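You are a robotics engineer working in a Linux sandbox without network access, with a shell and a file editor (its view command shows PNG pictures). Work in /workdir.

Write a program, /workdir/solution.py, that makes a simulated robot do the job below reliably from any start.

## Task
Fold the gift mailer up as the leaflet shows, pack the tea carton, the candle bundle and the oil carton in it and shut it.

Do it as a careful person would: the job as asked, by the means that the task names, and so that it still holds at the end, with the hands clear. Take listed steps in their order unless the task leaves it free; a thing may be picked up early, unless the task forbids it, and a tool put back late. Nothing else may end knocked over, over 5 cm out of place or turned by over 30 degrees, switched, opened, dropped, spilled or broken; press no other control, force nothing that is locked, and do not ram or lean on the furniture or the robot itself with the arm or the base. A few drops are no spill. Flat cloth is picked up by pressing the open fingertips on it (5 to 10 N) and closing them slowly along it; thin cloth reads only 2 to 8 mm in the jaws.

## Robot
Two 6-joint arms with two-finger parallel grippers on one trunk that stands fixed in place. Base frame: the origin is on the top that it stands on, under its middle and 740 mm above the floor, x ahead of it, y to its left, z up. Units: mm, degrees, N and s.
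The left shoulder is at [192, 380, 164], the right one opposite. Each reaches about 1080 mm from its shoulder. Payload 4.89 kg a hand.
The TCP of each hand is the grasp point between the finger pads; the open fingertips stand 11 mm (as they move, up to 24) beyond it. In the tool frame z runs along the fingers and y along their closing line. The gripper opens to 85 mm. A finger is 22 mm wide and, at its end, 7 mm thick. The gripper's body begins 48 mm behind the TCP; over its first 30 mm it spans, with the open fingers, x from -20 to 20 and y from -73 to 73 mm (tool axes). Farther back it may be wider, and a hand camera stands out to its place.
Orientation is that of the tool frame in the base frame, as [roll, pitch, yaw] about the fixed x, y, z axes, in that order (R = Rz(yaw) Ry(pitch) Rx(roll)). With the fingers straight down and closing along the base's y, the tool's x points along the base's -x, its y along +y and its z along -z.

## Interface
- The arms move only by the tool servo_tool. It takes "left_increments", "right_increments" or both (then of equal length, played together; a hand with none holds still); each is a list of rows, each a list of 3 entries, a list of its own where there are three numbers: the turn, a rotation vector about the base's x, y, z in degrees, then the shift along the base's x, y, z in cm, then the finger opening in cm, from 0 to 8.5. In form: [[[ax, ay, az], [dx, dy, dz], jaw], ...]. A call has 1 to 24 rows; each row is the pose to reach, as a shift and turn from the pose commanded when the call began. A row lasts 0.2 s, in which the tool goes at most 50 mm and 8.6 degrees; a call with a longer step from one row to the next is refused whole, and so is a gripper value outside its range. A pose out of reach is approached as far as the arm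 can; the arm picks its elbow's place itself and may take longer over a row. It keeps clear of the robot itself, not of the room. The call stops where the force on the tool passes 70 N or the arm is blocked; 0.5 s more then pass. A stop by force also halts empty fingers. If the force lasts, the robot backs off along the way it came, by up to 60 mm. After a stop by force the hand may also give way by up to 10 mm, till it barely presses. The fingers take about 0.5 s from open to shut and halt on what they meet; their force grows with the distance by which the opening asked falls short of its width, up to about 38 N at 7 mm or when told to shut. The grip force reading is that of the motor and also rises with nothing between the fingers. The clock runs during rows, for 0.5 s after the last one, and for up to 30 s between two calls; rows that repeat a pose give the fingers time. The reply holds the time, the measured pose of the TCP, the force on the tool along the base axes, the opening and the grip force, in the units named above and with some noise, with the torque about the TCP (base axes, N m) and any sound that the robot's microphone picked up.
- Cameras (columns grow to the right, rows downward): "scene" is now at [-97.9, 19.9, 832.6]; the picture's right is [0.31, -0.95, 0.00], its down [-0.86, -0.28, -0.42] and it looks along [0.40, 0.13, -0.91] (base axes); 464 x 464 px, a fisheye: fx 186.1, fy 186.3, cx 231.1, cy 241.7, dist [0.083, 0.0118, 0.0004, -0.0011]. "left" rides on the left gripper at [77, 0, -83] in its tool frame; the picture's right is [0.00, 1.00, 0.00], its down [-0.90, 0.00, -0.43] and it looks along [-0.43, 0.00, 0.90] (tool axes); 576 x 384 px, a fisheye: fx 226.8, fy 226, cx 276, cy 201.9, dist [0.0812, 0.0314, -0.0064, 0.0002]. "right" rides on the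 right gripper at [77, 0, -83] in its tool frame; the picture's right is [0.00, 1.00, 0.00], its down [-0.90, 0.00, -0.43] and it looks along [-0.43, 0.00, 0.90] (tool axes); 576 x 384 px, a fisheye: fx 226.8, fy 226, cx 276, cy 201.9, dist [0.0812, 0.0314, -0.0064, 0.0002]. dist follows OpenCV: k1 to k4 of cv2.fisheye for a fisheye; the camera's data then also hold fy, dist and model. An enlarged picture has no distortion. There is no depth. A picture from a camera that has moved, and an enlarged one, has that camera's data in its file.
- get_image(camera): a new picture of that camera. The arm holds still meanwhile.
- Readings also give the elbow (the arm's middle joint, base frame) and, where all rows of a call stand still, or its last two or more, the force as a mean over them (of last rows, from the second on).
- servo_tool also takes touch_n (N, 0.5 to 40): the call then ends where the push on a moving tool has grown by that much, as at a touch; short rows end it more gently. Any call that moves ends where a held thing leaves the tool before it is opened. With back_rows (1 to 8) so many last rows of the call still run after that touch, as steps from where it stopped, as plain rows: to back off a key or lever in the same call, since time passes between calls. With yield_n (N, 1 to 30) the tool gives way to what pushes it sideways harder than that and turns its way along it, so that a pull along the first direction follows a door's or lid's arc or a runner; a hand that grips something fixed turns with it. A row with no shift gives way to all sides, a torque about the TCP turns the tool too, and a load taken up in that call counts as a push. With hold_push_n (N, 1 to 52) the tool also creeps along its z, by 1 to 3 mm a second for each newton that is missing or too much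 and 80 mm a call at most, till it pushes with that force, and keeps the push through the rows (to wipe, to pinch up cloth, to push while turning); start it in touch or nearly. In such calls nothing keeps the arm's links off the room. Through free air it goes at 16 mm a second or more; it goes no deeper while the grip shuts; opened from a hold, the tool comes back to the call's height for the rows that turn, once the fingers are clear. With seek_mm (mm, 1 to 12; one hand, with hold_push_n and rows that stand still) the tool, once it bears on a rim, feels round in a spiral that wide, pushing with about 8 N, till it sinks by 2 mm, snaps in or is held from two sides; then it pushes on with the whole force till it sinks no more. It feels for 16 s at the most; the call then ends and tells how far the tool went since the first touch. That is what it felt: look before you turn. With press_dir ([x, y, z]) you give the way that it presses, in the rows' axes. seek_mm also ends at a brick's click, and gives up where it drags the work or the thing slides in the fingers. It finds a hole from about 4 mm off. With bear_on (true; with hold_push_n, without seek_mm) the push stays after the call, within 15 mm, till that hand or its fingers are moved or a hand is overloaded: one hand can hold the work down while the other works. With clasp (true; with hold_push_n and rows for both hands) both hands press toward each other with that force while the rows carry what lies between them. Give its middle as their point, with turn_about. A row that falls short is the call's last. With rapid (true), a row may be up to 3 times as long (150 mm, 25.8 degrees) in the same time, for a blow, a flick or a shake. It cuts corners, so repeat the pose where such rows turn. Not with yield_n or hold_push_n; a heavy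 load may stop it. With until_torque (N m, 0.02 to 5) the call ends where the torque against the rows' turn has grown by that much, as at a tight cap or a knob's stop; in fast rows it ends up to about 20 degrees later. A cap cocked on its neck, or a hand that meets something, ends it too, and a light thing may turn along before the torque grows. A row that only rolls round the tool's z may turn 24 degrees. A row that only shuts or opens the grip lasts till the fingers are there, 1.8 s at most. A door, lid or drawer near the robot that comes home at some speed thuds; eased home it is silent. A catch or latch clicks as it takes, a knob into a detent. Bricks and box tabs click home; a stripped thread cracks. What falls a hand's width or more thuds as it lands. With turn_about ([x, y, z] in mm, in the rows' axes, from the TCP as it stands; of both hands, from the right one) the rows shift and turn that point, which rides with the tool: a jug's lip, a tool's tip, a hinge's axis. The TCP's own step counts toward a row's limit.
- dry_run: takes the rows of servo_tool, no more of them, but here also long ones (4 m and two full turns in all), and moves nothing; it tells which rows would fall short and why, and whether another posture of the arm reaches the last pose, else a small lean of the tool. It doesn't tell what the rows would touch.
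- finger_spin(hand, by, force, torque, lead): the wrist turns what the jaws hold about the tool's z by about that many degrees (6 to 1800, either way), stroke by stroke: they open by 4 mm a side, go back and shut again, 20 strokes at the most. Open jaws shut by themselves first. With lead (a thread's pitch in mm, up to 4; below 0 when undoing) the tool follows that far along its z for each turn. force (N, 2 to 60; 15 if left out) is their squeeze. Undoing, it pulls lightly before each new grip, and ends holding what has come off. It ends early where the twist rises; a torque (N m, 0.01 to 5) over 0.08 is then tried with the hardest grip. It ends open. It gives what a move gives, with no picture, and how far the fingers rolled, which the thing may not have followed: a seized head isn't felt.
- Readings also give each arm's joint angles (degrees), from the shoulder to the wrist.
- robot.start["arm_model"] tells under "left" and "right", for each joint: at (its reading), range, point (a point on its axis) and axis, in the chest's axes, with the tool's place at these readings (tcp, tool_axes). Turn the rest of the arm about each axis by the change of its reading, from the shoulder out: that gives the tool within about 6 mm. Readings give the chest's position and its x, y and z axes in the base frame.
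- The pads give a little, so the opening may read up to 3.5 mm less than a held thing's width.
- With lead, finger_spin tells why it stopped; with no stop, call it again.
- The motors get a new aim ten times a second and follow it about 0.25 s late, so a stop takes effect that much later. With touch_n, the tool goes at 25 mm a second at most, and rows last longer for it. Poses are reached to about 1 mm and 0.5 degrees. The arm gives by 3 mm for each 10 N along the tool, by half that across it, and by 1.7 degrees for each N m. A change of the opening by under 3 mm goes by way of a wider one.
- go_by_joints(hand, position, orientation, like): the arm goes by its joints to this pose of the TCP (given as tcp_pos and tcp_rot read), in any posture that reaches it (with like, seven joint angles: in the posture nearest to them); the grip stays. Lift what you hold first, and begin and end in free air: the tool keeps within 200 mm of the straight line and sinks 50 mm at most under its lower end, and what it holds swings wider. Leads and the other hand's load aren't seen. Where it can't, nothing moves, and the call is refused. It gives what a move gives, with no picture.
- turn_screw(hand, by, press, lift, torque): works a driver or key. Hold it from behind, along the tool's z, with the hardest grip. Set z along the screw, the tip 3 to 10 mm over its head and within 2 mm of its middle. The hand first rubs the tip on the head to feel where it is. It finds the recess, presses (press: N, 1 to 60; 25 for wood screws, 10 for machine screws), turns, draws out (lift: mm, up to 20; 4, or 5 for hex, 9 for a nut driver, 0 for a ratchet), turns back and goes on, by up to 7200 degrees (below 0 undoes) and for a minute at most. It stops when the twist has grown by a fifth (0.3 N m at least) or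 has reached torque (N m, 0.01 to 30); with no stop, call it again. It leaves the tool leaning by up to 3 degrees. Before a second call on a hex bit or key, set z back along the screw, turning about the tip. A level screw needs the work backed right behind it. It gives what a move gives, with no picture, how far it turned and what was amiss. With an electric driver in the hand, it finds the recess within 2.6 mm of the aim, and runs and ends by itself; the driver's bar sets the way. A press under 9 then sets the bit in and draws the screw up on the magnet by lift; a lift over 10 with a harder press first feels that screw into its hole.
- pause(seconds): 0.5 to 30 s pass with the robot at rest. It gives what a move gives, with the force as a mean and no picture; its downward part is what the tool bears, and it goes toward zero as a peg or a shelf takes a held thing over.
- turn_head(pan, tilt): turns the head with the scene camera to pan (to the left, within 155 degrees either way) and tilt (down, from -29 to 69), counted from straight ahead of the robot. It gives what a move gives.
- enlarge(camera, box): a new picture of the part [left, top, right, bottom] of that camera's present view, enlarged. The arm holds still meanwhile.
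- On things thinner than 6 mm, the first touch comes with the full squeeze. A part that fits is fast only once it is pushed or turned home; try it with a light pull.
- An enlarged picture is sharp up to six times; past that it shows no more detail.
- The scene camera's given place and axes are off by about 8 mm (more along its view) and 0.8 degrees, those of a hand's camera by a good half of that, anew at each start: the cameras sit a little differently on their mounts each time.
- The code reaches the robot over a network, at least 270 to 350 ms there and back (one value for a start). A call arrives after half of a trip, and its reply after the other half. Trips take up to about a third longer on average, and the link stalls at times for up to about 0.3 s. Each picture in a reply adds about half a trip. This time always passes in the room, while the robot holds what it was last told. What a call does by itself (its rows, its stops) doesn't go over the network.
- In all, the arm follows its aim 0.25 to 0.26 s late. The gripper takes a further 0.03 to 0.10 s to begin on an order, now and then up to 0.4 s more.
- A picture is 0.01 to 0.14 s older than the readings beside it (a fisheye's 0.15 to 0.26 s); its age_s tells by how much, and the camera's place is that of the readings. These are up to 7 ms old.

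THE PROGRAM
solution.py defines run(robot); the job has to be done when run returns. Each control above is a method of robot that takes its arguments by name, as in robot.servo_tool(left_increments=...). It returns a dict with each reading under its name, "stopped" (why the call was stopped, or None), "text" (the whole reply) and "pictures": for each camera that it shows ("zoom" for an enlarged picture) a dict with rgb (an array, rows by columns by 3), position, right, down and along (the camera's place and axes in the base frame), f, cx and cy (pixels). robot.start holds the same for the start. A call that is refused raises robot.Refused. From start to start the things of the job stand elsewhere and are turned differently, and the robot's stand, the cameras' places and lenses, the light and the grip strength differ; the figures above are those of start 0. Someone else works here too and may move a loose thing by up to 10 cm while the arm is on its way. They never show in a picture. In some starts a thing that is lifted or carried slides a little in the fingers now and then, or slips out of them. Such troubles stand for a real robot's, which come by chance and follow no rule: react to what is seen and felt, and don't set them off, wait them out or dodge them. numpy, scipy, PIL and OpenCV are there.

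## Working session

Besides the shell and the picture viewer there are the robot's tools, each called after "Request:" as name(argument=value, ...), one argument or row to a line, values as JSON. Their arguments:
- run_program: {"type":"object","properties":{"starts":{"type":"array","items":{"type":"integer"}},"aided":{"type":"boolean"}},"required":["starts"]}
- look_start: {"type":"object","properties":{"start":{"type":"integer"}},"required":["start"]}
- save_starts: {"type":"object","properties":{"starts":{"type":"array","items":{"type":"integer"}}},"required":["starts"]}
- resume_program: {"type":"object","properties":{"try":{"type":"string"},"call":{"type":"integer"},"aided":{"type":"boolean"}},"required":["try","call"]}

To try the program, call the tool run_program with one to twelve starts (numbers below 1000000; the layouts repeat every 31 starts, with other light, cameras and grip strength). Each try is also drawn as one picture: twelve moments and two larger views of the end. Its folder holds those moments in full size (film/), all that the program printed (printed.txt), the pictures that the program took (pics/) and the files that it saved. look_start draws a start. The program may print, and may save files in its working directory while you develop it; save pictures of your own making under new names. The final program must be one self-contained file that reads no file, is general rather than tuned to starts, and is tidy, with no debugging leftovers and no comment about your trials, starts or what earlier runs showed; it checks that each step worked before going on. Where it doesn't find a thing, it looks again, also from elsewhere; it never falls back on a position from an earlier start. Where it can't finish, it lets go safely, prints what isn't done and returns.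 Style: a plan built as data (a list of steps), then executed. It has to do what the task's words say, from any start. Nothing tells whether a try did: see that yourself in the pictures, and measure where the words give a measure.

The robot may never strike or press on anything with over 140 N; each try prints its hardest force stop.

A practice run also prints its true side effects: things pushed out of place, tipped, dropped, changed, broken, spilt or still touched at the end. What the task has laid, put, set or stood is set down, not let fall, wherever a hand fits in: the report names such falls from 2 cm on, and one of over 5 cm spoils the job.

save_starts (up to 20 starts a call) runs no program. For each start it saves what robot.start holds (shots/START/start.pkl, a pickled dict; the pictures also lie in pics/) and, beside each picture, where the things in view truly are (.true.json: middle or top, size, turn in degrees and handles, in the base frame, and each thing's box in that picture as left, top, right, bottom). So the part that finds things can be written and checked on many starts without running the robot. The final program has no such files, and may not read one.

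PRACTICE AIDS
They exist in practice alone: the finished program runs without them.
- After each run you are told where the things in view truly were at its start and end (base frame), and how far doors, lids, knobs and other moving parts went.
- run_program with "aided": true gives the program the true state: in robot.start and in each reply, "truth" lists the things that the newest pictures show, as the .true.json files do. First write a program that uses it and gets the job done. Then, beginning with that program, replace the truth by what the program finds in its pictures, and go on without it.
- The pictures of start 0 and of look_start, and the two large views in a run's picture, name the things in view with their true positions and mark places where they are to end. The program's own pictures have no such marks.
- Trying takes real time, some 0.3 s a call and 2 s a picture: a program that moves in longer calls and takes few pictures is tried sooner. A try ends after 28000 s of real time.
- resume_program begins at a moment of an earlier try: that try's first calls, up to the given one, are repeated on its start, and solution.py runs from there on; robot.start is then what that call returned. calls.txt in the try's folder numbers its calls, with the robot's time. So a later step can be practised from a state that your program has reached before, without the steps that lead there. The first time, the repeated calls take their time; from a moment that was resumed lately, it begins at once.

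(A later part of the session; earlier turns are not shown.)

```bash
cd /workdir; cat src/d_job.py src/e_slide.py
```

```text
# ---------------------------------------------------------------- what the robot knows

# Poses in which the left fingertips stand out against the table; the right hand mirrors them.
SHOWN_FINGERS = [((330, 110, 35), 45, 90), ((200, 140, 35), 35, 15), ((330, 330, 35), 35, 0), ((300, 130, 200), 45, 90)]


class Job:
    """The robot, the mailer as last seen, and which hand holds it down."""

    def __init__(self, robot):
        self.rig = Rig(robot)
        self.hands = self.rig.hands
        self.fixes = {camera: np.zeros(6) for camera in (SCENE, LEFT, RIGHT)}
        self.wide, self.clutter, self.site = None, None, None
        self.box, self.angles, self.holder = None, dict.fromkeys(NAMES[1:], 0), None
        self.last_seen, self.locked = {}, set()

    def park(self, *hands, height=300):
        self.rig.travel({hand: hand.park for hand in hands or self.hands.values()
                         if norm(hand.here.tip - hand.park.tip) > 30}, height)

    def release(self):
        """Lift the hand that holds the mailer down."""
        if self.holder:
            hand, self.holder = self.holder[0], None
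            hand.lift_off()
            self.park(hand, height=220)

    def withdraw(self):
        """Both hands let go, the one that holds the mailer down last."""
        holder, self.holder = self.holder, None
        for hand in sorted(self.hands.values(), key=lambda hand: bool(holder) and hand is holder[0]):
            for move in (hand.back_out, partial(self.park, hand)):
                try:
                    move()
                except Trouble as trouble:
                    print(f'While withdrawing: {trouble}')

    def view(self, camera):
        return View(self.rig.call('get_image', camera=camera)['pictures'][camera], self.fixes[camera])

    def arms(self):
        return np.vstack([hand.links() for hand in self.hands.values()])

    def look_round(self, pan=0):
        self.rig.call('turn_head', pan=pan, tilt=65)
        self.wide = self.view(SCENE).sort_colours(self.arms())

    def close_view(self, points, margin):
        """An enlarged picture of these points, with a margin in pixels."""
        pixels = self.wide.pixels(np.array(points))
        half = np.ptp(pixels, axis=0).max() / 2 + margin
        middle = np.clip((pixels.min(0) + pixels.max(0)) / 2, half, len(self.wide.rgb) - half)
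        box = np.rint(np.r_[middle - half, middle + half]).astype(int).tolist()
        return View(self.rig.call('enlarge', camera=SCENE, box=box)['pictures']['zoom'], self.fixes[SCENE])

    def mailer_view(self, frame, states, margin):
        points = [Shape(self.wide, frame, {**self.angles, **state}).points for state in states]
        return self.close_view(np.vstack(points), margin).sort_colours(self.arms())

    def best_fit(self, view, frames, states):
        """The best fit from any of these places and states, and the state that is nearest to it."""
        shape = max((fit_shape(view, frame, {**self.angles, **state}, blurs)
                     for frame in frames for state in states for blurs in ((5, 4, 3, 2), (2,))),
                    key=lambda shape: shape.merit(view).sum())
        return shape, min(states, key=lambda state: sum((shape.angles[name] - state[name]) ** 2 for name in state))

    def look(self, states=({},)):
        """Find the mailer again near where it was, and tell which of these states its hinges are in."""
        if self.box is None:
            return self.search(states)
        view = self.mailer_view(self.box, states, 8)
        shape, state = self.best_fit(view, [self.box], states)
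        if shape.trust(view) < 0.86 or not shape.frame.near(self.box, 12, 5):
            view, (x, y, yaw), span = self.mailer_view(self.box, states, 28), self.box.row, np.arange(-125, 126, 5.)
            frames = [place for guess in (state, states[-1]) for place in search_shape(
                view, self.box, {**self.angles, **guess}, x + span, y + span, yaw + np.arange(-42, 43, 3), 2)]
            frame = self.best_fit(view, [shape.frame] + frames, [state, states[-1]])[0].frame
            view = self.mailer_view(frame, states, 8)
            shape, state = self.best_fit(view, [frame], states)
            if shape.trust(view) < 0.7:
                self.box = None
                raise Trouble('the mailer is not where it was')
        self.box = shape.frame
        self.angles.update(state)
        return state

    def search(self, states):
        """Look for the mailer all over the table, with the head turned several ways if need be."""
        self.withdraw()
        for pan in (0, 30, -30):
            self.look_round(pan)
            frames = [place for state in (states[0], states[-1])[:len(states)] for place in search_shape(
                self.wide, Frame(200, 0, 0), {**self.angles, **state},
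                np.arange(-60, 520, 10.), np.arange(-560, 561, 10.), np.arange(-180, 180, 4), 3)]
            for frame in frames:
                view = self.mailer_view(frame, states, 8)
                shape, _ = self.best_fit(view, [frame], states)
                if shape.trust(view) > 0.8:
                    self.box = shape.frame
                    if pan:
                        self.look_round()
                    return self.look(states)
        raise Trouble('the mailer is nowhere to be seen')

    def hover(self, hand, key, height):
        """Bring a hand to a key pose over the mailer, and make sure that the mailer has stayed."""
        before = self.box
        hand.travel(before.key(*key), height)
        self.look()
        if not self.box.near(before, 12, 6):
            raise Trouble('the mailer has moved')
        return self.box


def calibrate(job):
    """Correct the given places of all three cameras by where they see the fingertips."""
    job.park(height=380)
    job.look_round()
    sightings = {camera: [] for camera in job.fixes}
    for (x, y, z), lean, to in SHOWN_FINGERS:
        job.rig.travel({hand: Key(vec(x, y * hand.side, z), aim(180, lean, to * hand.side))
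                        for hand in job.hands.values()}, 150)
        job.rig.pause(0.5)
        for hand in job.hands.values():
            views = {SCENE: job.close_view([hand.tip], 30)}
            if len(sightings[hand.name]) < 2:
                views[hand.name] = job.view(hand.name)
            for camera, view in views.items():
                seen = fingertips_seen(view, hand.tip, hand.measured()[1])
                if seen is not None and (camera == SCENE or norm(seen - hand.tip) < 13):
                    sightings[camera].append((view, hand.tip, view.pixels(seen)))
    job.park()
    for camera, seen in sightings.items():
        fix, errors = camera_fix(seen)
        if camera == SCENE and np.sum(errors < 2.5) < 5:
            raise Trouble('the fingertips are not seen well')
        job.fixes[camera] = fix
    job.look_round()

# ---------------------------------------------------------------- moving the mailer about
# The planner takes poses as rows (x, y, yaw) and points as complex numbers.

HALF_OUTLINE = [152 - 127j, 242 - 56j, 242 + 56j, 147 + 200j, 82 + 311j]
CORNERS = np.array(HALF_OUTLINE + [-p.conjugate() for p in HALF_OUTLINE] + [-128j, 311j])
# Points of the flat blank's edge, each with the heading along which a finger can push there.
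PUSH_POINTS = [(30 - 128j, 90), (70 - 128j, 90), (110 - 127j, 90), (205 - 56j, 90), (205 + 56j, 270),
               (152 - 92j, 180), (238 + 0j, 180), (152 + 92j, 180), (137 + 171j, 147), (146 + 200j, 180),
               (82 + 288j, 180), (117 + 232j, 251), (20 + 311j, 270), (60 + 311j, 270)]
PUSH_POINTS += [(-p.conjugate(), 180 - way) for p, way in PUSH_POINTS]
BLANK_MIDDLE, BLANK_SPREAD = 61j, 155

# Where the back wall is raised, the way from there to where the rest is done, and how far out the mailer may rest.
Site = namedtuple('Site', 'back route main far')


def table_reaches(job, x):
    """Feel with a fingertip, away from the blank, whether the table goes on that far."""
    hand = job.hands[RIGHT if job.box.c[1] > 0 else LEFT]
    spot, R = vec(x, 230 * hand.side, 0), aim(-90 * hand.side)
    hand.travel(Key(spot + Z * 100, R))
    hand.go(Key(spot + Z * 16, R))
    touched = hand.go(Key(spot - Z * 8, R, 0, 3), touch_n=3)
    hand.lift_off()
    job.park(hand)
    return touched


def choose_site(job):
    """Work in front of the trunk: close to it if the table ends soon or the leaflet stands there."""
    ahead = np.arange(300, 600, 5.)
    free = min(ahead[job.clutter.clearance(ahead[:, None] + 1j * np.arange(-150, 151, 25)) <= 0], default=600)
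    if free < 540:
        route = [Frame(420, 375, -28), Frame(385, 402, -88), Frame(328, 392, -92), Frame(272, 260, -90)]
        return Site(Frame(388, 318, -20), route, Frame(np.clip(free - 165, 257, 300), 0, -90), 400)
    if table_reaches(job, 395):
        return Site(Frame(290, -15, 0), [], Frame(315, 0, -90), 365)
    return Site(Frame(280, -15, 0), [], Frame(272, 0, -90), 315)


def world(poses, points):
    return (poses[..., :1] + 1j * poses[..., 1:2]) + np.exp(1j * np.radians(poses[..., 2:])) * np.asarray(points)


def arm_room(side, wrists, near, far=760):
    """The mm to spare with the wrist of the arm on that side over these points."""
    base = 60 + 420j * side
    reach = abs(wrists - base)
    nearest_mast = base + (wrists - base) * np.clip((-base * np.conj(wrists - base)).real / reach ** 2, 0, 1)
    return np.minimum.reduce([reach - near, far - reach, abs(wrists - 150 + 400j * side) - 200, abs(wrists) - 155,
                              abs(nearest_mast) - 75, wrists.real + 70, 425 - wrists.real]).min(-1)


def front_room(poses, clutter, far):
    """The mm to spare for raising the front wall with the blank in these poses."""
    def at(*points):
        return world(poses, points)

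    wall, left_base = at(*[u + v for u in (-152, -76, 0, 76, 152) for v in (-128j, -61j, 0)]), 60 + 420j
    x, y, yaw = np.moveaxis(poses, -1, 0)
    return np.minimum.reduce([
        arm_room(-1, at(-30 - 140j, -30 - 61j), 300, 770), abs(at(150 + 50j, 70 - 61j) - left_base).min(-1) - 265,
        far + 20 - at(-30 - 145j, 45 + 25j).real.max(-1), abs(at(-107 - 135j, -107 - 61j)).min(-1) - 110,
        abs(wall).min(-1) - 75, abs(wall - left_base).min(-1) - 105, clutter.clearance(at(-150j)) - 50,
        x - 130, y + 40, (45 - abs(wrap(yaw - 10))) * 3])


def pushed(poses, point, way, lengths):
    """The poses after that point of the edge has been pushed by these lengths."""
    along = np.exp(1j * np.radians(way))
    bend = (np.conj(point - BLANK_MIDDLE) * along).imag / BLANK_SPREAD ** 2
    pole = BLANK_MIDDLE + 1j * along / bend
    angles = np.sign(bend) * lengths / abs(point - pole)
    middles = world(poses, pole * (1 - np.exp(1j * angles)))
    return np.stack([middles.real, middles.imag, poses[..., 2:] + np.degrees(angles)], -1)


def plan_push(box, clutter, far):
    """The first of the few pushes that best bring the front wall within reach: hand, point, heading, length."""
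    poses, firsts, costs = box.row[None], None, np.zeros(1)
    lengths = np.arange(0, 321, 32.)
    least = min(10, clutter.clearance(world(box.row, CORNERS)) - 5)
    limit = max(far - 20, world(box.row, BLANK_MIDDLE)[0].real + 5)
    best_cost, best = np.inf, None
    for depth in range(5):
        grown = []
        for number, (point, way) in enumerate(PUSH_POINTS):
            after = pushed(poses, point, way, lengths)
            along = np.exp(1j * np.radians(after[..., 2:] + way))
            finger = world(after, [point]) - 10 * along
            free = np.minimum.reduce([
                (clutter.clearance(world(after, CORNERS)) - least) * 2, clutter.clearance(finger) - 50,
                after[..., 0] + 20, (limit - world(after, [BLANK_MIDDLE])[..., 0].real) * 4])
            rooms = np.minimum.accumulate([np.minimum(free, arm_room(
                side, finger, np.where((along * np.conj(finger - 60 - 420j * side)).real > 0, 150, 275)))
                for side in (1, -1)], 2)
            i, j = np.nonzero((rooms.max(0) > 0) & (lengths > 0))
            tightness = np.maximum(0, 30 - rooms.max(0)[i, j]) * (1.5 if depth else 0.7)
            first = firsts[i] if depth else np.c_[rooms.argmax(0)[i, j], np.full(len(j), number), j]
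            grown.append((after[i, j], first, costs[i] + 40 + lengths[j] / 20 + tightness))
        poses, firsts, costs = (np.concatenate(part) for part in zip(*grown))
        if not len(poses):
            break
        short = np.maximum(0, 30 - front_room(poses, clutter, far))
        totals = costs + 1.5 * short + 10 * np.maximum(0, short - 25)
        if totals.min() < best_cost:
            best_cost, best = totals.min(), firsts[totals.argmin()]
        if best_cost < costs.min() + 40:
            break
        order = np.argsort(costs + 0.3 * np.hypot(poses[:, 0] - 250, poses[:, 1] - 220) + 0.5 * short)
        keep = order[np.sort(np.unique(np.round(poses[order] / (25, 25, 12)), axis=0, return_index=True)[1])][:1200]
        poses, firsts, costs = poses[keep], firsts[keep], costs[keep]
    if best is None:
        raise Trouble('no hand can push the blank')
    return (LEFT, RIGHT)[best[0]], *PUSH_POINTS[best[1]], lengths[best[2]]


def push(job, name, point, way, length):
    """Push the flat blank at its edge with the shut fingertips."""
    hand, box, edge, along = job.hands[name], job.box, vec(point.real, point.imag, 0), toward(way)
    frames = [Frame(*row) for row in pushed(box.row, point, way, np.linspace(0, length, int(length / 20) + 1))]

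    def comfort(camera):
        ease = min(hand.ease(frame.key(edge, aim(camera))) for frame in frames)
        from_mast = min(norm(frame(edge + toward(camera) * 80)) for frame in frames)
        return 4 * min(45, ease) + min(180, from_mast)

    camera = max(way, way + 180, key=comfort)

    def key(frame, back, z, step=45):
        out = frame(edge) - hand.base
        R = aim(camera, 32 * ramp(norm(out), 280, 152), heading(out) - frame.yaw)
        return frame.key(vec(*behind(edge - along * back, along, R)[:2], z + droop(R)), R, 0, step)

    job.park(hand.other)
    hand.travel(key(box, 16, 110), 130)
    hand.go(key(box, 16, 22))
    hand.lower(key(box, 16, 6, 12))
    for back in (14, 8, 3):
        hand.go(key(box, back, 1, 3))
    for part in np.array_split(np.array(frames), int(length / 45) + 1):
        if norm(hand.force[:2]) > 6 or hand.tip[2] - droop(hand.R) > 2.6 and hand.force[2] > 2:
            break
        try:
            hand.go(*[key(frame, 0, 1, 7) for frame in part])
        except Trouble:
            break
        job.box = part[-1]
    here = hand.here
    hand.go(here._replace(tip=here.tip - job.box.R @ along * 4 + Z * 8, step=6), here._replace(tip=here.tip + Z * 110))
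    job.park(hand)


def bring_within_reach(job):
    for _ in range(14):
        if front_room(job.box.row, job.clutter, job.site.far) > 0:
            return
        push(job, *plan_push(job.box, job.clutter, job.site.far))
        job.look()
    raise Trouble('the blank does not come within reach')


def carry(job, name, u, frames, lean=0):
    """Pinch the raised front wall and slide the mailer along these frames."""
    hand, R = job.hands[name], aim(180, lean)
    job.release()
    job.park(hand.other)

    def key(frame, z, gap, step=45):
        return frame.key((u, -62, z), R, gap, step)

    box = job.hover(hand, ((u, -66, 130), R, 50), 300 if job.angles['back'] else 200)
    hand.go(key(box, 90, 50))
    hand.lower(key(box, 36, 50, 25))
    hand.go(key(box, 36, 12), *[key(box, 36, 0)] * 3)
    keys = []
    for goal in frames:
        count = int(abs(wrap(goal.yaw - box.yaw)) / 15) + 1
        keys += [key(box.between(goal, (i + 1) / count), 36, 0, 22) for i in range(count)]
        box = goal
    job.box = box
    hand.go(*keys, degrees=5, holding=True)
    hand.go(key(box, 36, 12), key(box, 36, 45), key(box, 40, 45), key(box, 160, 45))
    job.park(hand)
    job.look()


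def to_back_site(job):
    goal, (x, y, yaw) = job.site.back, job.box.row
    if not job.box.near(goal, 20, 6):
        y = max(y, 260) if job.site.route else min(y, 150)
        halfway = Frame(max(x, 200) if job.site.route else goal.c[0], y, wrap(yaw) / 2)
        carry(job, LEFT, 70, [halfway, goal] if norm(job.box.c - goal.c) > 110 else [goal])
    if not job.box.near(goal, 20, 6):
        raise Trouble('the mailer did not follow the hand')


def to_main_site(job):
    goal = job.site.main
    if job.site.route and not job.box.near(goal, 150, 45):
        carry(job, LEFT, 70, [frame for frame in job.site.route if frame.yaw < job.box.yaw + 8] + [goal], 14)
    if not job.box.near(goal, 15, 6):
        carry(job, RIGHT, 0, [goal])
    if not job.box.near(goal, 15, 6):
        raise Trouble('the mailer did not follow the hand')
```

```bash
cd /workdir; cat src/f_fold.py
```

```text
# ---------------------------------------------------------------- folding the walls

# A hand that holds the mailer down: the spot on its floor, the tool's pose, and a pose to lean into low down.
Hold = namedtuple('Hold', 'hand spot R tucked', defaults=(None,))
DWELL = 5


def hold_down(job, hold):
    if job.holder and job.holder[1] is hold:
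        return
    job.release()
    hand = job.hands[hold.hand]

    def key(spot, R, z, step=45):
        return Key(vec(*spot, CARD + droop(R) + z), R, 0, step)

    box = job.hover(hand, key(hold.spot, hold.R, 140), 220)
    hand.go(box.key(*key(hold.spot, hold.R, 85)))
    hand.lower(box.key(*key(hold.spot, hold.R, 6, 20)))
    last = box.key(*key(*(hold.tucked or (hold.spot, hold.R)), 4))
    hand.go(last)
    job.holder = hand, hold
    hand.bear(40)
    if abs(hand.tip[2] + 4 - last.tip[2]) > 4.5 or hand.force[2] < 25:
        raise Trouble('the hand does not bear on the floor of the mailer')
    job.look()
    if not job.box.near(box, 10, 5):
        raise Trouble('the mailer has moved')


def leaning(box, out, camera, point, lean, skew=0, step=12):
    """The leading corner of the fingertips at this point, with the wrist leaning out along that heading."""
    R = aim(camera + skew, lean, out + skew)
    return box.key(behind(point, Z * 0.5 - toward(out), R), R, 0, step)


def behind_wall(box, out, camera, hinge, angle, radius, lean, step=12):
    """The fingertips against the outer face of a wall that stands at this angle."""
    R, face = aim(camera, lean, out), toward(out) * -sin(angle) + Z * cos(angle)
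    point = hinge + (toward(out) * cos(angle) + Z * sin(angle)) * radius - face * CARD / 2
    return box.key(behind(point, Z * 0.5 - toward(out) if angle <= 90 else face, R), R, 0, step)


def lift_edge(box, hand, edge, out, camera, radius, top, force=9):
    """Push on the edge of a flat flap and lift it by friction, so that it stays up far enough to get under it."""
    R, outward = aim(camera), box.R @ toward(out)
    start = vec(*edge, 0) + toward(out) * 15
    hand.go(box.key(start + Z * 110, R), box.key(start + Z * 22, R))
    hand.lower(box.key(start + Z * 6, R, 0, 12))
    hand.go(box.key(start + Z * 2, R, 0, 4))
    hand.press(3, 6)
    distance = (hand.tip - box(start)) @ outward + 8 + force / 2.6
    for _ in range(6):
        hand.press(3, max(2, int(distance / 2)), -outward * distance)
        missing = force - hand.force @ outward
        if missing < 2.5:
            break
        distance = min(4, missing / 2.2)
    else:
        raise Trouble('the fingers do not meet the edge of the flap')
    here = hand.here
    hand.go(*[here._replace(tip=here.tip + (Z * sin(angle) - outward * (1 - cos(angle))) * radius)
              for angle in np.linspace(0, top, int(top / 2.4) + 1)[1:]],
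            hold_push_n=force, press_dir=(-outward * cos(top / 2) - Z * sin(top / 2)).tolist())
    tip = hand.here.tip
    hand.go(Key(tip + outward * 20 + Z * 8, here.R, 0, 8), Key(vec(*(tip + outward * 55)[:2], 45), here.R))


def overfold(box, hand, key, inward, top):
    """Fold a wall far past upright and wait, so that it springs back to upright."""
    hand.go(*[key(angle) for angle in (100, 115, 130)], *[key(angle, 2.5) for angle in (140, 150, top + 3)])
    onward = box.R @ (inward * sin(top) + Z * cos(top))
    for _ in range(4):
        short = (key(top).tip - hand.tip) @ onward
        if short < 1 or norm(hand.force) > 35:
            break
        hand.shift(onward * min(5, short * 1.3), 4)
    hand.rig.pause(DWELL)
    hand.go(*[key(angle) for angle in (140, 120, 100, 90)])


def raise_front(job):
    hand, box, u = job.hands[RIGHT], job.box, -30

    def under(v, z, step):
        return leaning(box, -90, 180, vec(u, -v, z), 40, 0, step)

    def key(angle, step=12):
        lean = np.interp(angle, [70, 90, 110, 130, 150], [40, 35, 25, 15, 10])
        return behind_wall(box, -90, 180, vec(u, -61.5, 1.5), angle, 54 - 6 * ramp(angle, 35, 110), lean, step)

    hand.travel(box.key((u, -170, 130), aim(180)))
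    if job.angles['front'] < 15:
        lift_edge(box, hand, (u, -128), -90, 180, 67, 48)
    hand.go(under(142, 32, 30), under(135, 10, 12), under(123, 11, 6), under(117, 22, 6), key(35), key(70), key(90))
    overfold(box, hand, key, Y, 150)
    hand.shift(box.R @ vec(-10, -25, 110), 3)
    job.park(hand)


def under_lid(box, v, z, lean, skew, step=20):
    """The left fingertips behind the back wall; near the trunk the wrist has to lean outward too."""
    room = ramp(box.c[0], 380, 290)
    return leaning(box, 90, 180, vec(35 * room, v, z), lean, -skew * room, step)


def swing_lid(job):
    """Get under the tuck flap and swing the lid up with the back wall, which then stays half up."""
    hand, box = job.hands[LEFT], job.box
    under, u = partial(under_lid, box), 35 * ramp(box.c[0], 380, 290)

    def arc(angle, radius, step=25):
        return under(61.5 + radius * cos(angle), 1.5 + radius * sin(angle), 42, 25 * ramp(angle, 100, 40), step)

    hand.travel(box.key((u, 326, 150), aim(180)))
    if job.angles['tuck'] < 12:
        lift_edge(box, hand, (u, 311), 90, 180, 62, 66)
    hand.go(under(325, 40, 40, 25), under(319, 11, 40, 25, 15), under(305, 12, 40, 25, 6), arc(7, 238, 8),
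            arc(13, 231, 12), *[arc(angle, 228 + 0.08 * angle) for angle in range(20, 101, 10)],
            *[arc(angle, 237, 40) for angle in (90, 75, 60, 45)], arc(38, 280, 40), under(320, 170, 42, 25, 40))


def raise_back(job):
    """Fold the back wall over from below the lid."""
    hand, box = job.hands[LEFT], job.box
    under, hinge = partial(under_lid, box), vec(35 * ramp(box.c[0], 380, 290), 61.5, 1.5)
    hand.travel(under(320, 170, 42, 25, 45), 170)
    hand.go(under(280, 20, 50, 25, 40), under(170, 20, 50, 25, 40), under(135, 26, 50, 25, 15),
            under(110, 38, 50, 20, 15), under(85, 50, 50, 10, 15), under(63, 54, 50, 0, 15))
    overfold(box, hand, lambda angle, step=12: behind_wall(box, 90, 180, hinge, angle, 53, 48, step), -Y, 161)
    hand.go(under(120, 35, 50, 15), under(200, 35, 50, 25, 30), under(290, 120, 30, 25, 45),
            box.key((hinge[0], 300, 300), aim(180)))
    job.park(hand)


def side_hand(job, side):
    """The hand at that side of the mailer, the sign of u there, and the heading outward."""
    return job.hands[side], SIDES[side], 90 - 90 * SIDES[side]


def step_aside(job, side):
    hand, sign, out = side_hand(job, side)
    key = job.box.key((230 * sign, 0, 190), aim(45 * sign - 90, 10, out))
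    if norm(hand.here.tip - key.tip) > 10:
        hand.travel(key, 190)


def fold_ear(job, side, end):
    """Sweep the ear of the front (-1) or back (1) wall round into the box."""
    (hand, sign, out), box = side_hand(job, side), job.box
    # The wrist leans back behind a back ear, unless something stands there.
    skew = 25 if job.clutter.clearance(world(box.row, [190 * sign + 225j])) > 40 else 0

    def pose(angle):
        if end > 0:
            low = ramp(angle, 60, -40)
            return aim(out + skew * low * sign, 28 + 17 * low, out + skew * low * sign)
        camera = out + sign * (min(angle, 130) - 90)
        return aim(camera, 11 if 10 < angle < 80 else 15, camera)

    def key(angle, z, clear=0, radius=45, step=12):
        along, onward = vec(sign * cos(angle), -end * sin(angle), 0), vec(-sign * sin(angle), -end * cos(angle), 0)
        R = pose(angle)
        tip = behind(vec(94 * sign, 61.5 * end, 0) + along * radius - onward * (CARD / 2 + clear), onward, R)
        return box.key((*tip[:2], z + droop(R)), R, 0, step)

    step_aside(job, side)
    if end > 0:
        hand.go(box.key((165 * sign, 30, 100), pose(90)), box.key((195 * sign, 70, 77), pose(0)),
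                *[box.key((u * sign, v, 16), pose(-42), 0, 25) for u, v in ((168, 121 + skew), (130, 121 + skew / 3))])
    else:
        hand.go(box.key((165 * sign, 0, 100), pose(90)), key(-35, 85, 14, 45, 45), key(-35, 7, 12, 45, 30))
    hand.go(*[key(*row) for row in ((-30, 7), (-15, 7), (0, 7), (15, 9), (30, 13), (50, 17), (70, 19))])
    hand.go(*[key(*row) for row in ((90, 19), (110, 18), (130, 17), (156, 16))])
    job.rig.pause(DWELL)
    hand.go(*[key(*row) for row in ((140, 12), (120, 8), (100, 6), (80, 6))],
            box.key((135 * sign, 15 * end, 45), pose(90)), box.key((160 * sign, 25 * (end > 0), 100), pose(90)))
    step_aside(job, side)


def square_walls(job, side):
    """Nudge the back wall upright by way of the lid's wing, then the front wall, so that the ears come down."""
    (hand, sign, out), box = side_hand(job, side), job.box
    beside = box.key((230 * sign, 0, 170), aim(out - 45 * sign, 15, out))

    def back(u, v, z, step=30):
        return box.key((u * sign, v, z), aim(out, 50, out), 0, step)

    def front(v, z, step=30):
        return leaning(box, -90, out, vec(60 * sign, -v, z), 10, 0, step)

    hand.go(back(215, 110, 150, 45), back(185, 156, 72), back(128, 156, 72), back(128, 76, 113, 10))
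    hand.go(back(128, 135, 85, 15), back(185, 135, 85), back(215, 110, 150), beside, front(90, 130, 45), front(90, 52))
    hand.go(front(62, 52, 6))
    hand.go(front(90, 52), front(90, 130), beside)


def under_side(job, side, u, z, lean, skew, step=20):
    _, sign, out = side_hand(job, side)
    return leaning(job.box, out, -90, vec(u * sign, 0, z), lean, skew * sign, step)


def swing_side(job, side):
    """Swing the side wall up from its far edge, so that it stays half up."""
    (hand, sign, out), under = side_hand(job, side), partial(under_side, job, side)

    def arc(angle, step=20):
        radius = np.interp(angle, [11, 18, 25, 45, 65], [126, 120, 116, 111, 108])
        return under(98.5 + radius * cos(angle), 1.5 + radius * sin(angle), 40, 36 * ramp(angle, 90, 40), step)

    step_aside(job, side)
    if job.angles[side + ' inner'] < 15:
        lift_edge(job.box, hand, (238.3 * sign, 0), out, -90, 68, 66)
    hand.go(under(252, 40, 40, 36), under(246, 11, 40, 36, 15), under(232, 12, 40, 36, 6), arc(11, 8), arc(18, 12),
            *map(arc, range(25, 116, 10)), *[arc(angle, 40) for angle in (90, 75, 60)], under(215, 110, 40, 36, 30))
    step_aside(job, side)


def raise_side(job, side):
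    """Push the half raised side wall upright from outside."""
    hand, under = job.hands[side], partial(under_side, job, side)
    step_aside(job, side)
    if job.angles[hand.other.name + ' outer'] < 80 or job.angles[side + ' top'] > 10:
        square_walls(job, side)
    hand.go(under(230, 60, 50, 36, 40), under(185, 18, 50, 36, 30), under(150, 22, 50, 36),
            under(125, 36, 48, 29, 15), under(110, 48, 42, 13, 15), under(99, 58, 35, 0, 15))


def roll_side(job, side):
    """One finger keeps the outer wall up while the other rolls the inner wall in; then press the tabs home."""
    (hand, sign, out), box = side_hand(job, side), job.box
    clicks = job.rig.clicks

    def ray(angle):
        return toward(out) * cos(angle) + Z * sin(angle)

    def key(angle, radius, lean, outside):
        touch = vec(97 * sign, 0, 69.5) + ray(min(165, angle - 15)) * 7 + ray(angle) * radius + ray(angle - 90) * 5.5
        gap = np.clip((outside - touch[0] * sign) / cos(lean) - 3.5, 0, 75)
        return box.key(touch + ray(-lean) * (gap / 2 + 3.5), aim(-90, lean, out), gap, 8)

    def pinch(gap, u=95, step=45):
        return box.key((u * sign, 20, 26), aim(-90, 28, -90), gap, step)

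    if job.angles[side + ' top'] > 10:
        # The inner wall is bent over already, so the outer finger must stay low.
        hand.go(*[box.key(vec(106 * sign, 0, 64) - ray(-48) * gap / 2, aim(-90, 48, out), gap, 6) for gap in (0, 45)])
    else:
        hand.go(leaning(box, out, -90, vec(98 * sign, 0, 80), 35, 0, 8), *[key(*row) for row in (
            (120, 12, 32, 110), (135, 12, 30, 112), (150, 13, 28, 112), (165, 15, 27, 110))])
    hand.go(key(180, 17, 27, 106), key(195, 20, 27, 103))
    hand.go(*[key(*row) for row in ((210, 26, 24, 102), (225, 32, 16, 101), (240, 40, 8, 101), (255, 45, 3, 101))])
    hand.go(box.key((90 * sign, 0, 26), aim(-90), 25), pinch(25, 90))
    for force in (20, 28, 36, 0, 20, 32, 45):
        if not force or hand.gap > 20:
            hand.go(pinch(14, step=2), *[pinch(0)] * 3)
            hand.go(pinch(8), pinch(8))
        if force:
            hand.press(force, 6)
        if job.rig.clicks > clicks:
            job.locked.add(side)
        if job.rig.clicks >= clicks + 2:
            break
    here = hand.here
    hand.go(*[Key(here.tip + Z * 4, here.R, 30)] * 2, Key(here.tip + Z * 90, here.R, 30))
    step_aside(job, side)
```

```bash
cd /workdir; cat src/g_pack.py src/h_lid.py src/i_plan.py
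```

```text
# ---------------------------------------------------------------- packing

# bridge: the widest gap in its colour, in cells; edges: where its outline lies, as a share of its height;
# grip: how far above its underside the fingertips take it. It is set down at place, tilted toward a heading
# so that the knuckles clear the walls.
Item = namedtuple('Item', 'name size colour bridge edges grip place tilt to')
TEA = Item('tea carton', vec(104, 52, 19), green, 12, 0.5, 9, Frame(-17, 28, 0), 19, -90)
CANDLES = Item('candle bundle', vec(110, 40, 21), yellow, 45, 0.3, 4.5, Frame(-20, -30, 0), 20, 90)
OIL = Item('oil carton', vec(78, 27, 24), purple, 12, 0.5, 10, Frame(63, 2, 90), 19, 180)
GOODS = TEA, CANDLES, OIL
# Places from which the left hand's camera overlooks the table beside the arm; the right hand mirrors them.
LOOKOUTS = [(270, 650), (380, 520), (70, 760), (330, 250)]
GROUND = 8


def overlook(job, items):
    """Look for these items with the hand cameras, first on the side where they or the mailer were seen."""
    found = {}
    side = job.last_seen.get(items[0].name, job.box).c[1]
    for hand in sorted(job.hands.values(), key=lambda hand: -hand.side * side):
        for x, y in LOOKOUTS:
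            spot = vec(x, y * hand.side, 240)
            hand.travel(Key(spot, aim(-90 * hand.side if y > 400 else 180), 85), 240)
            view = job.view(hand.name)
            for item in items:
                seen = find_item(view, item, spot, 380, GROUND)
                if seen and seen[1] < found.get(item.name, (None, 6))[1]:
                    found[item.name] = seen
            if len(found) == len(items):
                job.last_seen.update({name: seen[0] for name, seen in found.items()})
                return hand
        job.park(hand)
    raise Trouble('not seen: ' + ', '.join(item.name for item in items if item.name not in found))


def survey(job):
    """Find the mailer, the goods and what else stands about."""
    job.look()
    job.park(overlook(job, GOODS))
    job.look_round()
    job.clutter = Clutter(job.wide, np.array([job.last_seen[item.name](item.size * (a, b, 0) / 2)
                                              for item in GOODS for a in (-1, 1) for b in (-1, 1)]))
    job.site = choose_site(job)


def grasp_for(hand, place):
    """The item's frame, turned to suit the wrist, and the tool's pose in it: near the arm's base it leans away."""
    out = place.c - hand.base
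    place = max(place, Frame(*place.c[:2], place.yaw + 180), key=lambda frame: hand.ease(frame.key((0, 0, 0), aim(0))))
    along, across, _ = place.local(place.c + out) / norm(out)
    lean = ramp(norm(out), 285, 190) * (norm(out) < 268) * vec(
        28 * np.clip(2 * along, -1, 1), 14 * np.sign(across) * ramp(abs(across), 0.7, 0.85))
    return place, aim(0, norm(lean), heading(lean))


def clenched(key, width):
    """The same TCP with the fingers told to shut harder than on a thing of this width."""
    return key._replace(tip=key.tip + key.R[:, 2] * (tip_length(width - 10) - tip_length(width)), gap=width - 10)


def outline(item, place):
    """Points round the item's footprint."""
    half = [(a, b, 0) for a in np.linspace(-0.5, 0.5, 23) for b in (-0.5, 0.5)]
    return place(item.size * (half + [(b, a, 0) for a, b, _ in half]))


def sight(job, hand, item):
    """Hover over the item till it is seen well: its frame, the tool's pose in it, and the free width on its two sides."""
    place, width = job.last_seen[item.name], item.size[1]
    for _ in range(4):
        place, R = grasp_for(hand, place)
        hand.travel(place.key(Z * 15 - R[:, 2] * 110, R, width + 24), 150)
        job.rig.pause(0.5)
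        view = job.view(hand.name)
        seen = find_item(view, item, place.c, 220, GROUND)
        if seen is None or seen[1] > 6:
            job.park(hand)
            overlook(job, [item])
            raise Trouble(f'the {item.name} has moved')
        before, place = place, grasp_for(hand, seen[0])[0]
        job.last_seen[item.name] = place
        if seen[1] < 2.5 and place.near(before, 12, 8):
            break
    others = [(other, find_item(view, other, place.c, 220, GROUND)) for other in GOODS[GOODS.index(item) + 1:]]
    beside = [v for other, seen in others if seen and seen[1] < 6
              for u, v, _ in place.local(outline(other, seen[0])) if abs(u) < 18]
    return place, R, np.array([min([v * sign for v in beside if v * sign > 0] + [99]) - width / 2 for sign in (-1, 1)])


def draw_apart(hand, item, place, R, sign):
    """Slide the item sideways under the fingertips, to make room for a finger."""
    top = GROUND + item.size[2] + droop(R)
    hand.go(place.key(Z * (top + 12), R))
    hand.go(place.key(Z * (top - 12), R, 0, 3), touch_n=2)
    hand.press(5, 10, place.R @ Y * sign * 16)
    hand.lift_off()


def pick(job, item):
    """Take the item up; tell the hand and the tool's pose relative to the item."""
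    hand, width = job.hands[LEFT if job.last_seen[item.name].c[1] > 0 else RIGHT], item.size[1]
    place, R, room = sight(job, hand, item)
    if room.min() < 13 and room.max() > 30:
        draw_apart(hand, item, place, R, np.sign(room[1] - room[0]))
        place, R, room = sight(job, hand, item)
    play = np.clip((room - 7.5) / 2, 2, 12)
    middle, gap = Y * (play[1] - play[0]) / 2, width + play.sum()
    hand.go(place.key(middle + Z * 45 - R[:, 2] * 5, R, gap))
    hand.go(place.key(middle + Z * (droop(R, gap) - 3), R, gap, 3), touch_n=3)
    ground = hand.tip[2] - droop(R, gap)
    if ground > 12:
        raise Trouble(f'a finger came down on something at the {item.name}')
    hand.believe()
    wide, narrow, shut = (place.key(shift + Z * (ground + max(item.grip, droop(R, gap) + 1)), R, gap)
                          for shift, gap in ((middle, gap), (0, min(gap, width + 6)), (0, width)))
    hand.go(wide, narrow, *[clenched(shut, width)] * 3)
    if not width - 5 < hand.opening < width + 4:
        raise Trouble(f'the {item.name} is not between the fingers')
    return hand, R


def off_centre(job, hand, item):
    """How far the middle of the held item surely lies from the fingertips, along the tool's x."""
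    job.rig.pause(0.5)
    view, R = job.view(hand.name), hand.measured()[1] @ aim(0).T
    view.eye, view.axes = (view.eye - hand.tip) @ R, R.T @ view.axes
    seen = find_item(view, item, 0 * Z, 130, -item.grip)
    offset = seen[0].c[0] if seen and seen[1] < 4 else 0
    return offset - np.clip(offset, -4, 4)


def put_in(job, item):
    hand, grasp = pick(job, item)
    if grasp[2, 2] > -0.999:
        put_aside(job, hand, item, grasp)
        hand, grasp = pick(job, item)
    width, offset = item.size[1], 0

    def key(box, half_turn, back, step):
        tilt, low_side = turn(toward(item.to + 90) * item.tilt), toward(item.to) * width / 2
        R = tilt @ turn(Z * (item.place.yaw + half_turn)) @ grasp
        tip = item.place.c + Z * CARD + low_side + tilt @ (Z * item.grip - low_side)
        return clenched(box.key(tip - R @ (offset, 0, back), R, width, step), width)

    half_turn = max(0, 180, key=lambda angle: hand.ease(key(job.box, angle, 0, 0)))
    try:
        hand.shift(Z * 25, 3, holding=True)
        beside = Key(job.box(-190 * hand.side, -20, 120), key(job.box, half_turn, 0, 0).R, width - 10, 40)
        hand.go(*hand.route(beside._replace(tip=beside.tip - Z * 55), 60, 280), beside, holding=True)
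        offset = off_centre(job, hand, item)
        if abs(offset) > 18:
            raise Trouble(f'the {item.name} is held too far from its middle')
        job.look()
        if not job.box.near(job.site.main, 110, 30):
            raise Trouble('the mailer has moved')
        hand.go(key(job.box, half_turn, 110, 40), key(job.box, half_turn, 75, 25), holding=True)
        hand.believe()
        hand.go(key(job.box, half_turn, 14, 15), touch_n=8, holding=True)
        hand.go(key(job.box, half_turn, -4, 3), touch_n=3, holding=True)
    finally:
        if hand.opening > width - 6 and hand.tip[2] > 30:
            put_aside(job, hand, item, grasp)
    if hand.opening < width - 6 or hand.opening > width + 6:
        raise Trouble(f'the {item.name} did not go in')
    here = Key(hand.tip + Z * 1.5, hand.R, width + 6)
    hand.go(*[here] * 4)
    hand.go(here._replace(tip=here.tip - here.R[:, 2] * 30, step=10), here._replace(tip=here.tip - here.R[:, 2] * 130))
    if item is TEA:
        push_to_back_wall(job, hand, item, aim(half_turn))
    step_aside(job, hand.name)


def push_to_back_wall(job, hand, item, R):
    """Make room for the fingers that bring the next thing."""
    def key(v, z, step=30):
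        return job.box.key((item.place.c[0], v, z), R, 0, step)

    hand.go(key(-18, 110), key(-18, 45))
    hand.lower(key(-18, 12, 10), key(-12, 10, 6))
    hand.go(key(51.5 - item.size[1], 10, 4), touch_n=4)
    hand.go(key(-10, 14, 10), key(-10, 130))


def put_aside(job, hand, item, grasp):
    """Set what the hand holds down beside the mailer, where it can be taken with the hand upright."""
    width, spot = item.size[1], vec(300, 255 * hand.side, 0)
    place = Frame(*spot[:2], heading(spot - hand.base) + 180 * (grasp[0, 2] > -0.01))
    low = norm((hand.tip - job.box.c)[:2]) > 240
    hand.shift(Z * 25 if low else -hand.R[:, 2] * max(0, 130 - hand.tip[2]), 3, holding=True)
    hand.go(*hand.route(place.key(Z * 40, grasp, width - 10, 30), 55 if low else 120, 300), holding=True)
    hand.go(place.key(Z * 0, grasp, width - 10, 3), touch_n=3, holding=True)
    job.last_seen[item.name] = place
    hand.go(*[Key(hand.tip, hand.R, width + 20)] * 4)
    hand.lift_off()


def is_packed(job, item):
    """Whether the item lies on the mailer's floor, clear of where the wings and the tuck flap go."""
    job.look()
    view = job.close_view([job.box(u, v, 20) for u in (-130, 130) for v in (-100, 100)], 4)
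    seen = find_item(view, item, job.box.c, 130, CARD)
    if not seen:
        return False
    corners = job.box.local(seen[0](item.size * [(a, b, 0) for a in (-0.5, 0.5) for b in (-0.5, 0.5)]))
    return seen[1] < 8 and abs(corners[:, :2]).max(0)[0] < 86 and abs(corners[:, 1]).max() < 64

# ---------------------------------------------------------------- the lid
# Lid angles are slopes here: 0 lies flat behind the box, 90 stands upright, 180 is shut.

LID_HINGE, LID_LENGTH, WORKING_SLOPE = vec(0, 65, 69.4), 119.5, 58


def slope(angle):
    return vec(0, cos(angle), sin(angle))


def astride(hand, angle):
    """The tool with its wrist up that slope, closing across it, and its camera toward the hand's own side."""
    return aim(90 + 90 * hand.side, 90 - angle, 90)


def on_tuck(box, hand, lid, tuck, gap=0, back=0, step=25):
    """The fingers astride the free edge of the tuck flap."""
    R = turn(slope(lid + tuck + 90) * 15 * hand.side) @ astride(hand, lid + tuck)
    return box.key(LID_HINGE + slope(lid) * LID_LENGTH + slope(lid + tuck) * 28 - R[:, 2] * back, R, gap, step)


def pinch_tuck(job, hand):
    lid, tuck = job.angles['back'] + job.angles['lid'], job.angles['tuck']
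    hand.travel(job.box.key((-120 * hand.side, 150, 290), astride(hand, lid + tuck), 70), 290)
    box = job.hover(hand, on_tuck(Frame(0, 0, 0), hand, lid, tuck, 70, 82), 250)
    key = partial(on_tuck, box, hand, lid, tuck)
    hand.go(key(70), key(10), *[key(0)] * 3)
    hand.go(on_tuck(box, hand, WORKING_SLOPE, 0))


def fold_wing(job, side):
    """The other hand holds the lid by its tuck flap while this one folds the wing over."""
    hand, sign, out = side_hand(job, side)
    step_aside(job, side)
    pinch_tuck(job, hand.other)
    box, R, face = job.box, aim(20 * sign - 90, 40, out + 20 * sign), slope(WORKING_SLOPE + 90)

    def key(angle, radius=45, clear=0, step=14):
        along, onward = X * sign * cos(angle) + face * sin(angle), face * cos(angle) - X * sign * sin(angle)
        point = LID_HINGE + slope(WORKING_SLOPE) * 66 + X * sign * 87 + along * radius - onward * (CARD / 2 + clear)
        return box.key(behind(point, onward, R), R, 0, step)

    hand.go(box.key((220 * sign, 60, 170), R), key(0, 110, 25, 30), key(0, 42, 22), *map(key, range(0, 81, 20)))
    hand.go(key(100), key(120), key(135), key(152, step=5))
    job.rig.pause(DWELL)
    hand.go(*map(key, (135, 115, 95, 75)), box.key((220 * sign, 30, 170), R))
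    step_aside(job, side)
    hand.other.go(*[on_tuck(box, hand.other, WORKING_SLOPE, 0, 60, back) for back in (0, 82)],
                  box.key((-220 * sign, 120, 280), astride(hand.other, WORKING_SLOPE)))
    step_aside(job, hand.other.name)


def hold_wall(job, side):
    """Bear on the top of a side wall with both fingertips, well apart."""
    hand, sign, out = side_hand(job, side)
    R, gap = aim(out, 18, out), 55
    tip = vec(104 * sign, -22, 71)
    box = job.hover(hand, (tip + (40 * sign, 0, 70), R, gap), 190)
    hand.go(box.key(tip + Z * 25, R, gap))
    hand.lower(box.key(tip + Z * 6, R, gap, 10))
    job.holder = hand, None
    hand.bear(30)
    if abs(hand.tip[2] - tip[2]) > 7 or hand.force[2] < 18:
        raise Trouble('the hand does not bear on the wall')


def fold_tuck(job):
    hand = job.hands[RIGHT]
    pinch_tuck(job, hand)
    key = partial(on_tuck, job.box, hand)
    hand.go(*[key(WORKING_SLOPE + (30 - WORKING_SLOPE) * share, 125 * share) for share in np.linspace(0, 1, 9)[1:]])
    job.rig.pause(DWELL)
    hand.go(*[key(30 + 45 * share, 125 - 55 * share) for share in np.linspace(0, 1, 7)[1:]])
    hand.go(key(75, 70, 50), key(75, 70, 70), key(75, 70, 70, 57))


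def shut_lid(job):
    """One finger tips the lid over, the other steers the tuck flap in behind the front wall."""
    hand, box = job.hands[RIGHT], job.box

    def on_lid(lid, wrist, gap=0, along=83.5, step=12):
        touch = LID_HINGE + slope(lid) * along - slope(lid + 90) * CARD / 2
        return box.key(touch + slope(wrist + 90) * gap / 2, astride(hand, wrist), gap, step)

    def on_both(lid, tuck):
        corner = LID_HINGE + slope(lid) * LID_LENGTH
        rear = corner - slope(lid) * 36 - slope(lid + 90) * CARD / 2
        front = corner + slope(lid + tuck) * 36 - slope(lid + tuck + 90) * CARD / 2
        return box.key((rear + front) / 2, astride(hand, lid + tuck / 2 - 90), norm(front - rear), 12)

    hand.go(box.key((30, 20, 290), astride(hand, 100)), box.key((0, 150, 260), astride(hand, 75)),
            on_lid(46, 60, 0, 140, 30), on_lid(48, 60, 0, 98, 30))
    hand.go(*[on_lid(lid, 58, 0, 95) for lid in (60, 75, 90, 105, 115)])
    hand.go(on_lid(122, 58, 0, 88), on_lid(128, 62), on_lid(134, 68, 68))
    hand.go(*[on_both(138, tuck) for tuck in (80, 95, 105, 114)])
    hand.go(*[on_both(lid, 112) for lid in (145, 150, 155, 160)])
    hand.go(*[on_lid(lid, wrist, 65) for lid, wrist in ((160, 120), (160, 100), (162, 78), (170, 78), (177, 78))])
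    hand.press(12, 6)
    hand.shift(Z * 60, 4)
    step_aside(job, RIGHT)
    job.release()

# ---------------------------------------------------------------- the plan

Step = namedtuple('Step', 'name acts check', defaults=(None,))
TRIES = 5

FRONT_HOLD = Hold(LEFT, (45, 25), aim(45, 27, 15))
BACK_HOLD = Hold(RIGHT, (-20, -28), aim(-90), ((-20, -37), aim(-90, 16, -90)))
LEFT_HOLD = Hold(LEFT, (-30, 0), aim(180, 18, 180))
RIGHT_HOLD = Hold(RIGHT, (30, 0), aim(0, 18, 0))
INNER_LEFT_HOLD = Hold(LEFT, (-45, 0), aim(180, 8, 180))


def act(function, *arguments):
    return lambda job: function(job, *arguments)


def shows(names, *rows):
    """A check: of these states of these hinges, the picture shows the last."""
    states = [dict(zip(names, np.atleast_1d(row))) for row in rows]
    return lambda job: job.look(states) is states[-1]


def ear_step(side, end, hold):
    name = f"{side} {'back' if end > 0 else 'front'} ear"
    return Step(f'fold the {name} in', [to_main_site, act(hold_down, hold), act(fold_ear, side, end)],
                shows([name], -42, -10, 20, 45, 82))


def side_steps(side, hold):
    hinges, prepare = [side + ' outer', side + ' top', side + ' inner'], [to_main_site, act(hold_down, hold)]
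    rolled = shows(hinges, (36, 0, 26), (51, 20, 45), (51, 42, 65), (50, 90, 34), (25, 54, 33), (90, 82, 97))
    return [Step(f'swing the {side} wall up', [*prepare, act(swing_side, side)],
                 shows(hinges, (0, 0, 0), (3, 0, 24), (36, 0, 26))),
            Step(f'roll the {side} wall in and lock its tabs', [*prepare, act(raise_side, side), act(roll_side, side)],
                 lambda job: rolled(job) and side in job.locked)]


def pack_step(item):
    return Step(f'pack the {item.name}', [Job.release, to_main_site, act(put_in, item)], act(is_packed, item))


def wing_step(side):
    return Step(f'fold the {side} wing in', [to_main_site, act(fold_wing, side)], shows([side + ' wing'], 0, 25, 50, 89))


PLAN = [
    Step('set the camera right', [calibrate]),
    Step('find the mailer and the goods', [survey]),
    Step('raise the front wall', [bring_within_reach, act(hold_down, FRONT_HOLD), raise_front, Job.release],
         shows(['front', 'left front ear', 'right front ear'], 0 * Z, (18, 0, 0), (40, 0, 0), (60, 0, 0), (83, -10, -10))),
    Step('swing the lid up', [to_back_site, act(hold_down, BACK_HOLD), swing_lid],
         shows(['back', 'lid', 'tuck'], (0, 0, 0), (3, 0, 20), (8, 12, 17), (31, 18, 17))),
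    Step('raise the back wall', [to_back_site, act(hold_down, BACK_HOLD), raise_back, Job.release],
         shows(['back', 'lid', 'tuck', 'left back ear', 'right back ear'],
               (31, 18, 17, 0, 0), (45, 3, 15, 0, 0), (65, -15, 8, -15, -15), (86, -30, 6, -42, -42))),
    ear_step(RIGHT, 1, LEFT_HOLD),
    ear_step(RIGHT, -1, LEFT_HOLD),
    ear_step(LEFT, 1, RIGHT_HOLD),
    ear_step(LEFT, -1, RIGHT_HOLD),
    *side_steps(LEFT, RIGHT_HOLD),
    *side_steps(RIGHT, INNER_LEFT_HOLD),
    *map(pack_step, GOODS),
    wing_step(RIGHT),
    wing_step(LEFT),
    Step('tuck the flap in and shut the lid', [to_main_site, act(hold_wall, LEFT), fold_tuck, shut_lid],
         shows(['lid', 'tuck'], (-30, 6), (-28, 70), (0, 70), (25, 70), (50, 70), (70, 80), (92, 88))),
]


def carry_out(job, step):
    """Do a step till its check passes; after a trouble the hands withdraw, and it begins with a fresh look."""
    troubled = False
    for _ in range(TRIES):
        try:
            if troubled and step.check and step.check(job):
                return True
            for action in step.acts:
                action(job)
            if not step.check or step.check(job):
                return True
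            troubled = False
            print(f'It did not work to {step.name}.')
        except Trouble as trouble:
            troubled = True
            print(f'Trouble while trying to {step.name}: {trouble}.')
            job.withdraw()
    return False


def run(robot):
    job = Job(robot)
    for number, step in enumerate(PLAN):
        if not carry_out(job, step):
            print('Not done: ' + '; '.join(left.name for left in PLAN[number:]) + '.')
            break
    else:
        print('The mailer is folded, packed and shut.')
    job.withdraw()
```

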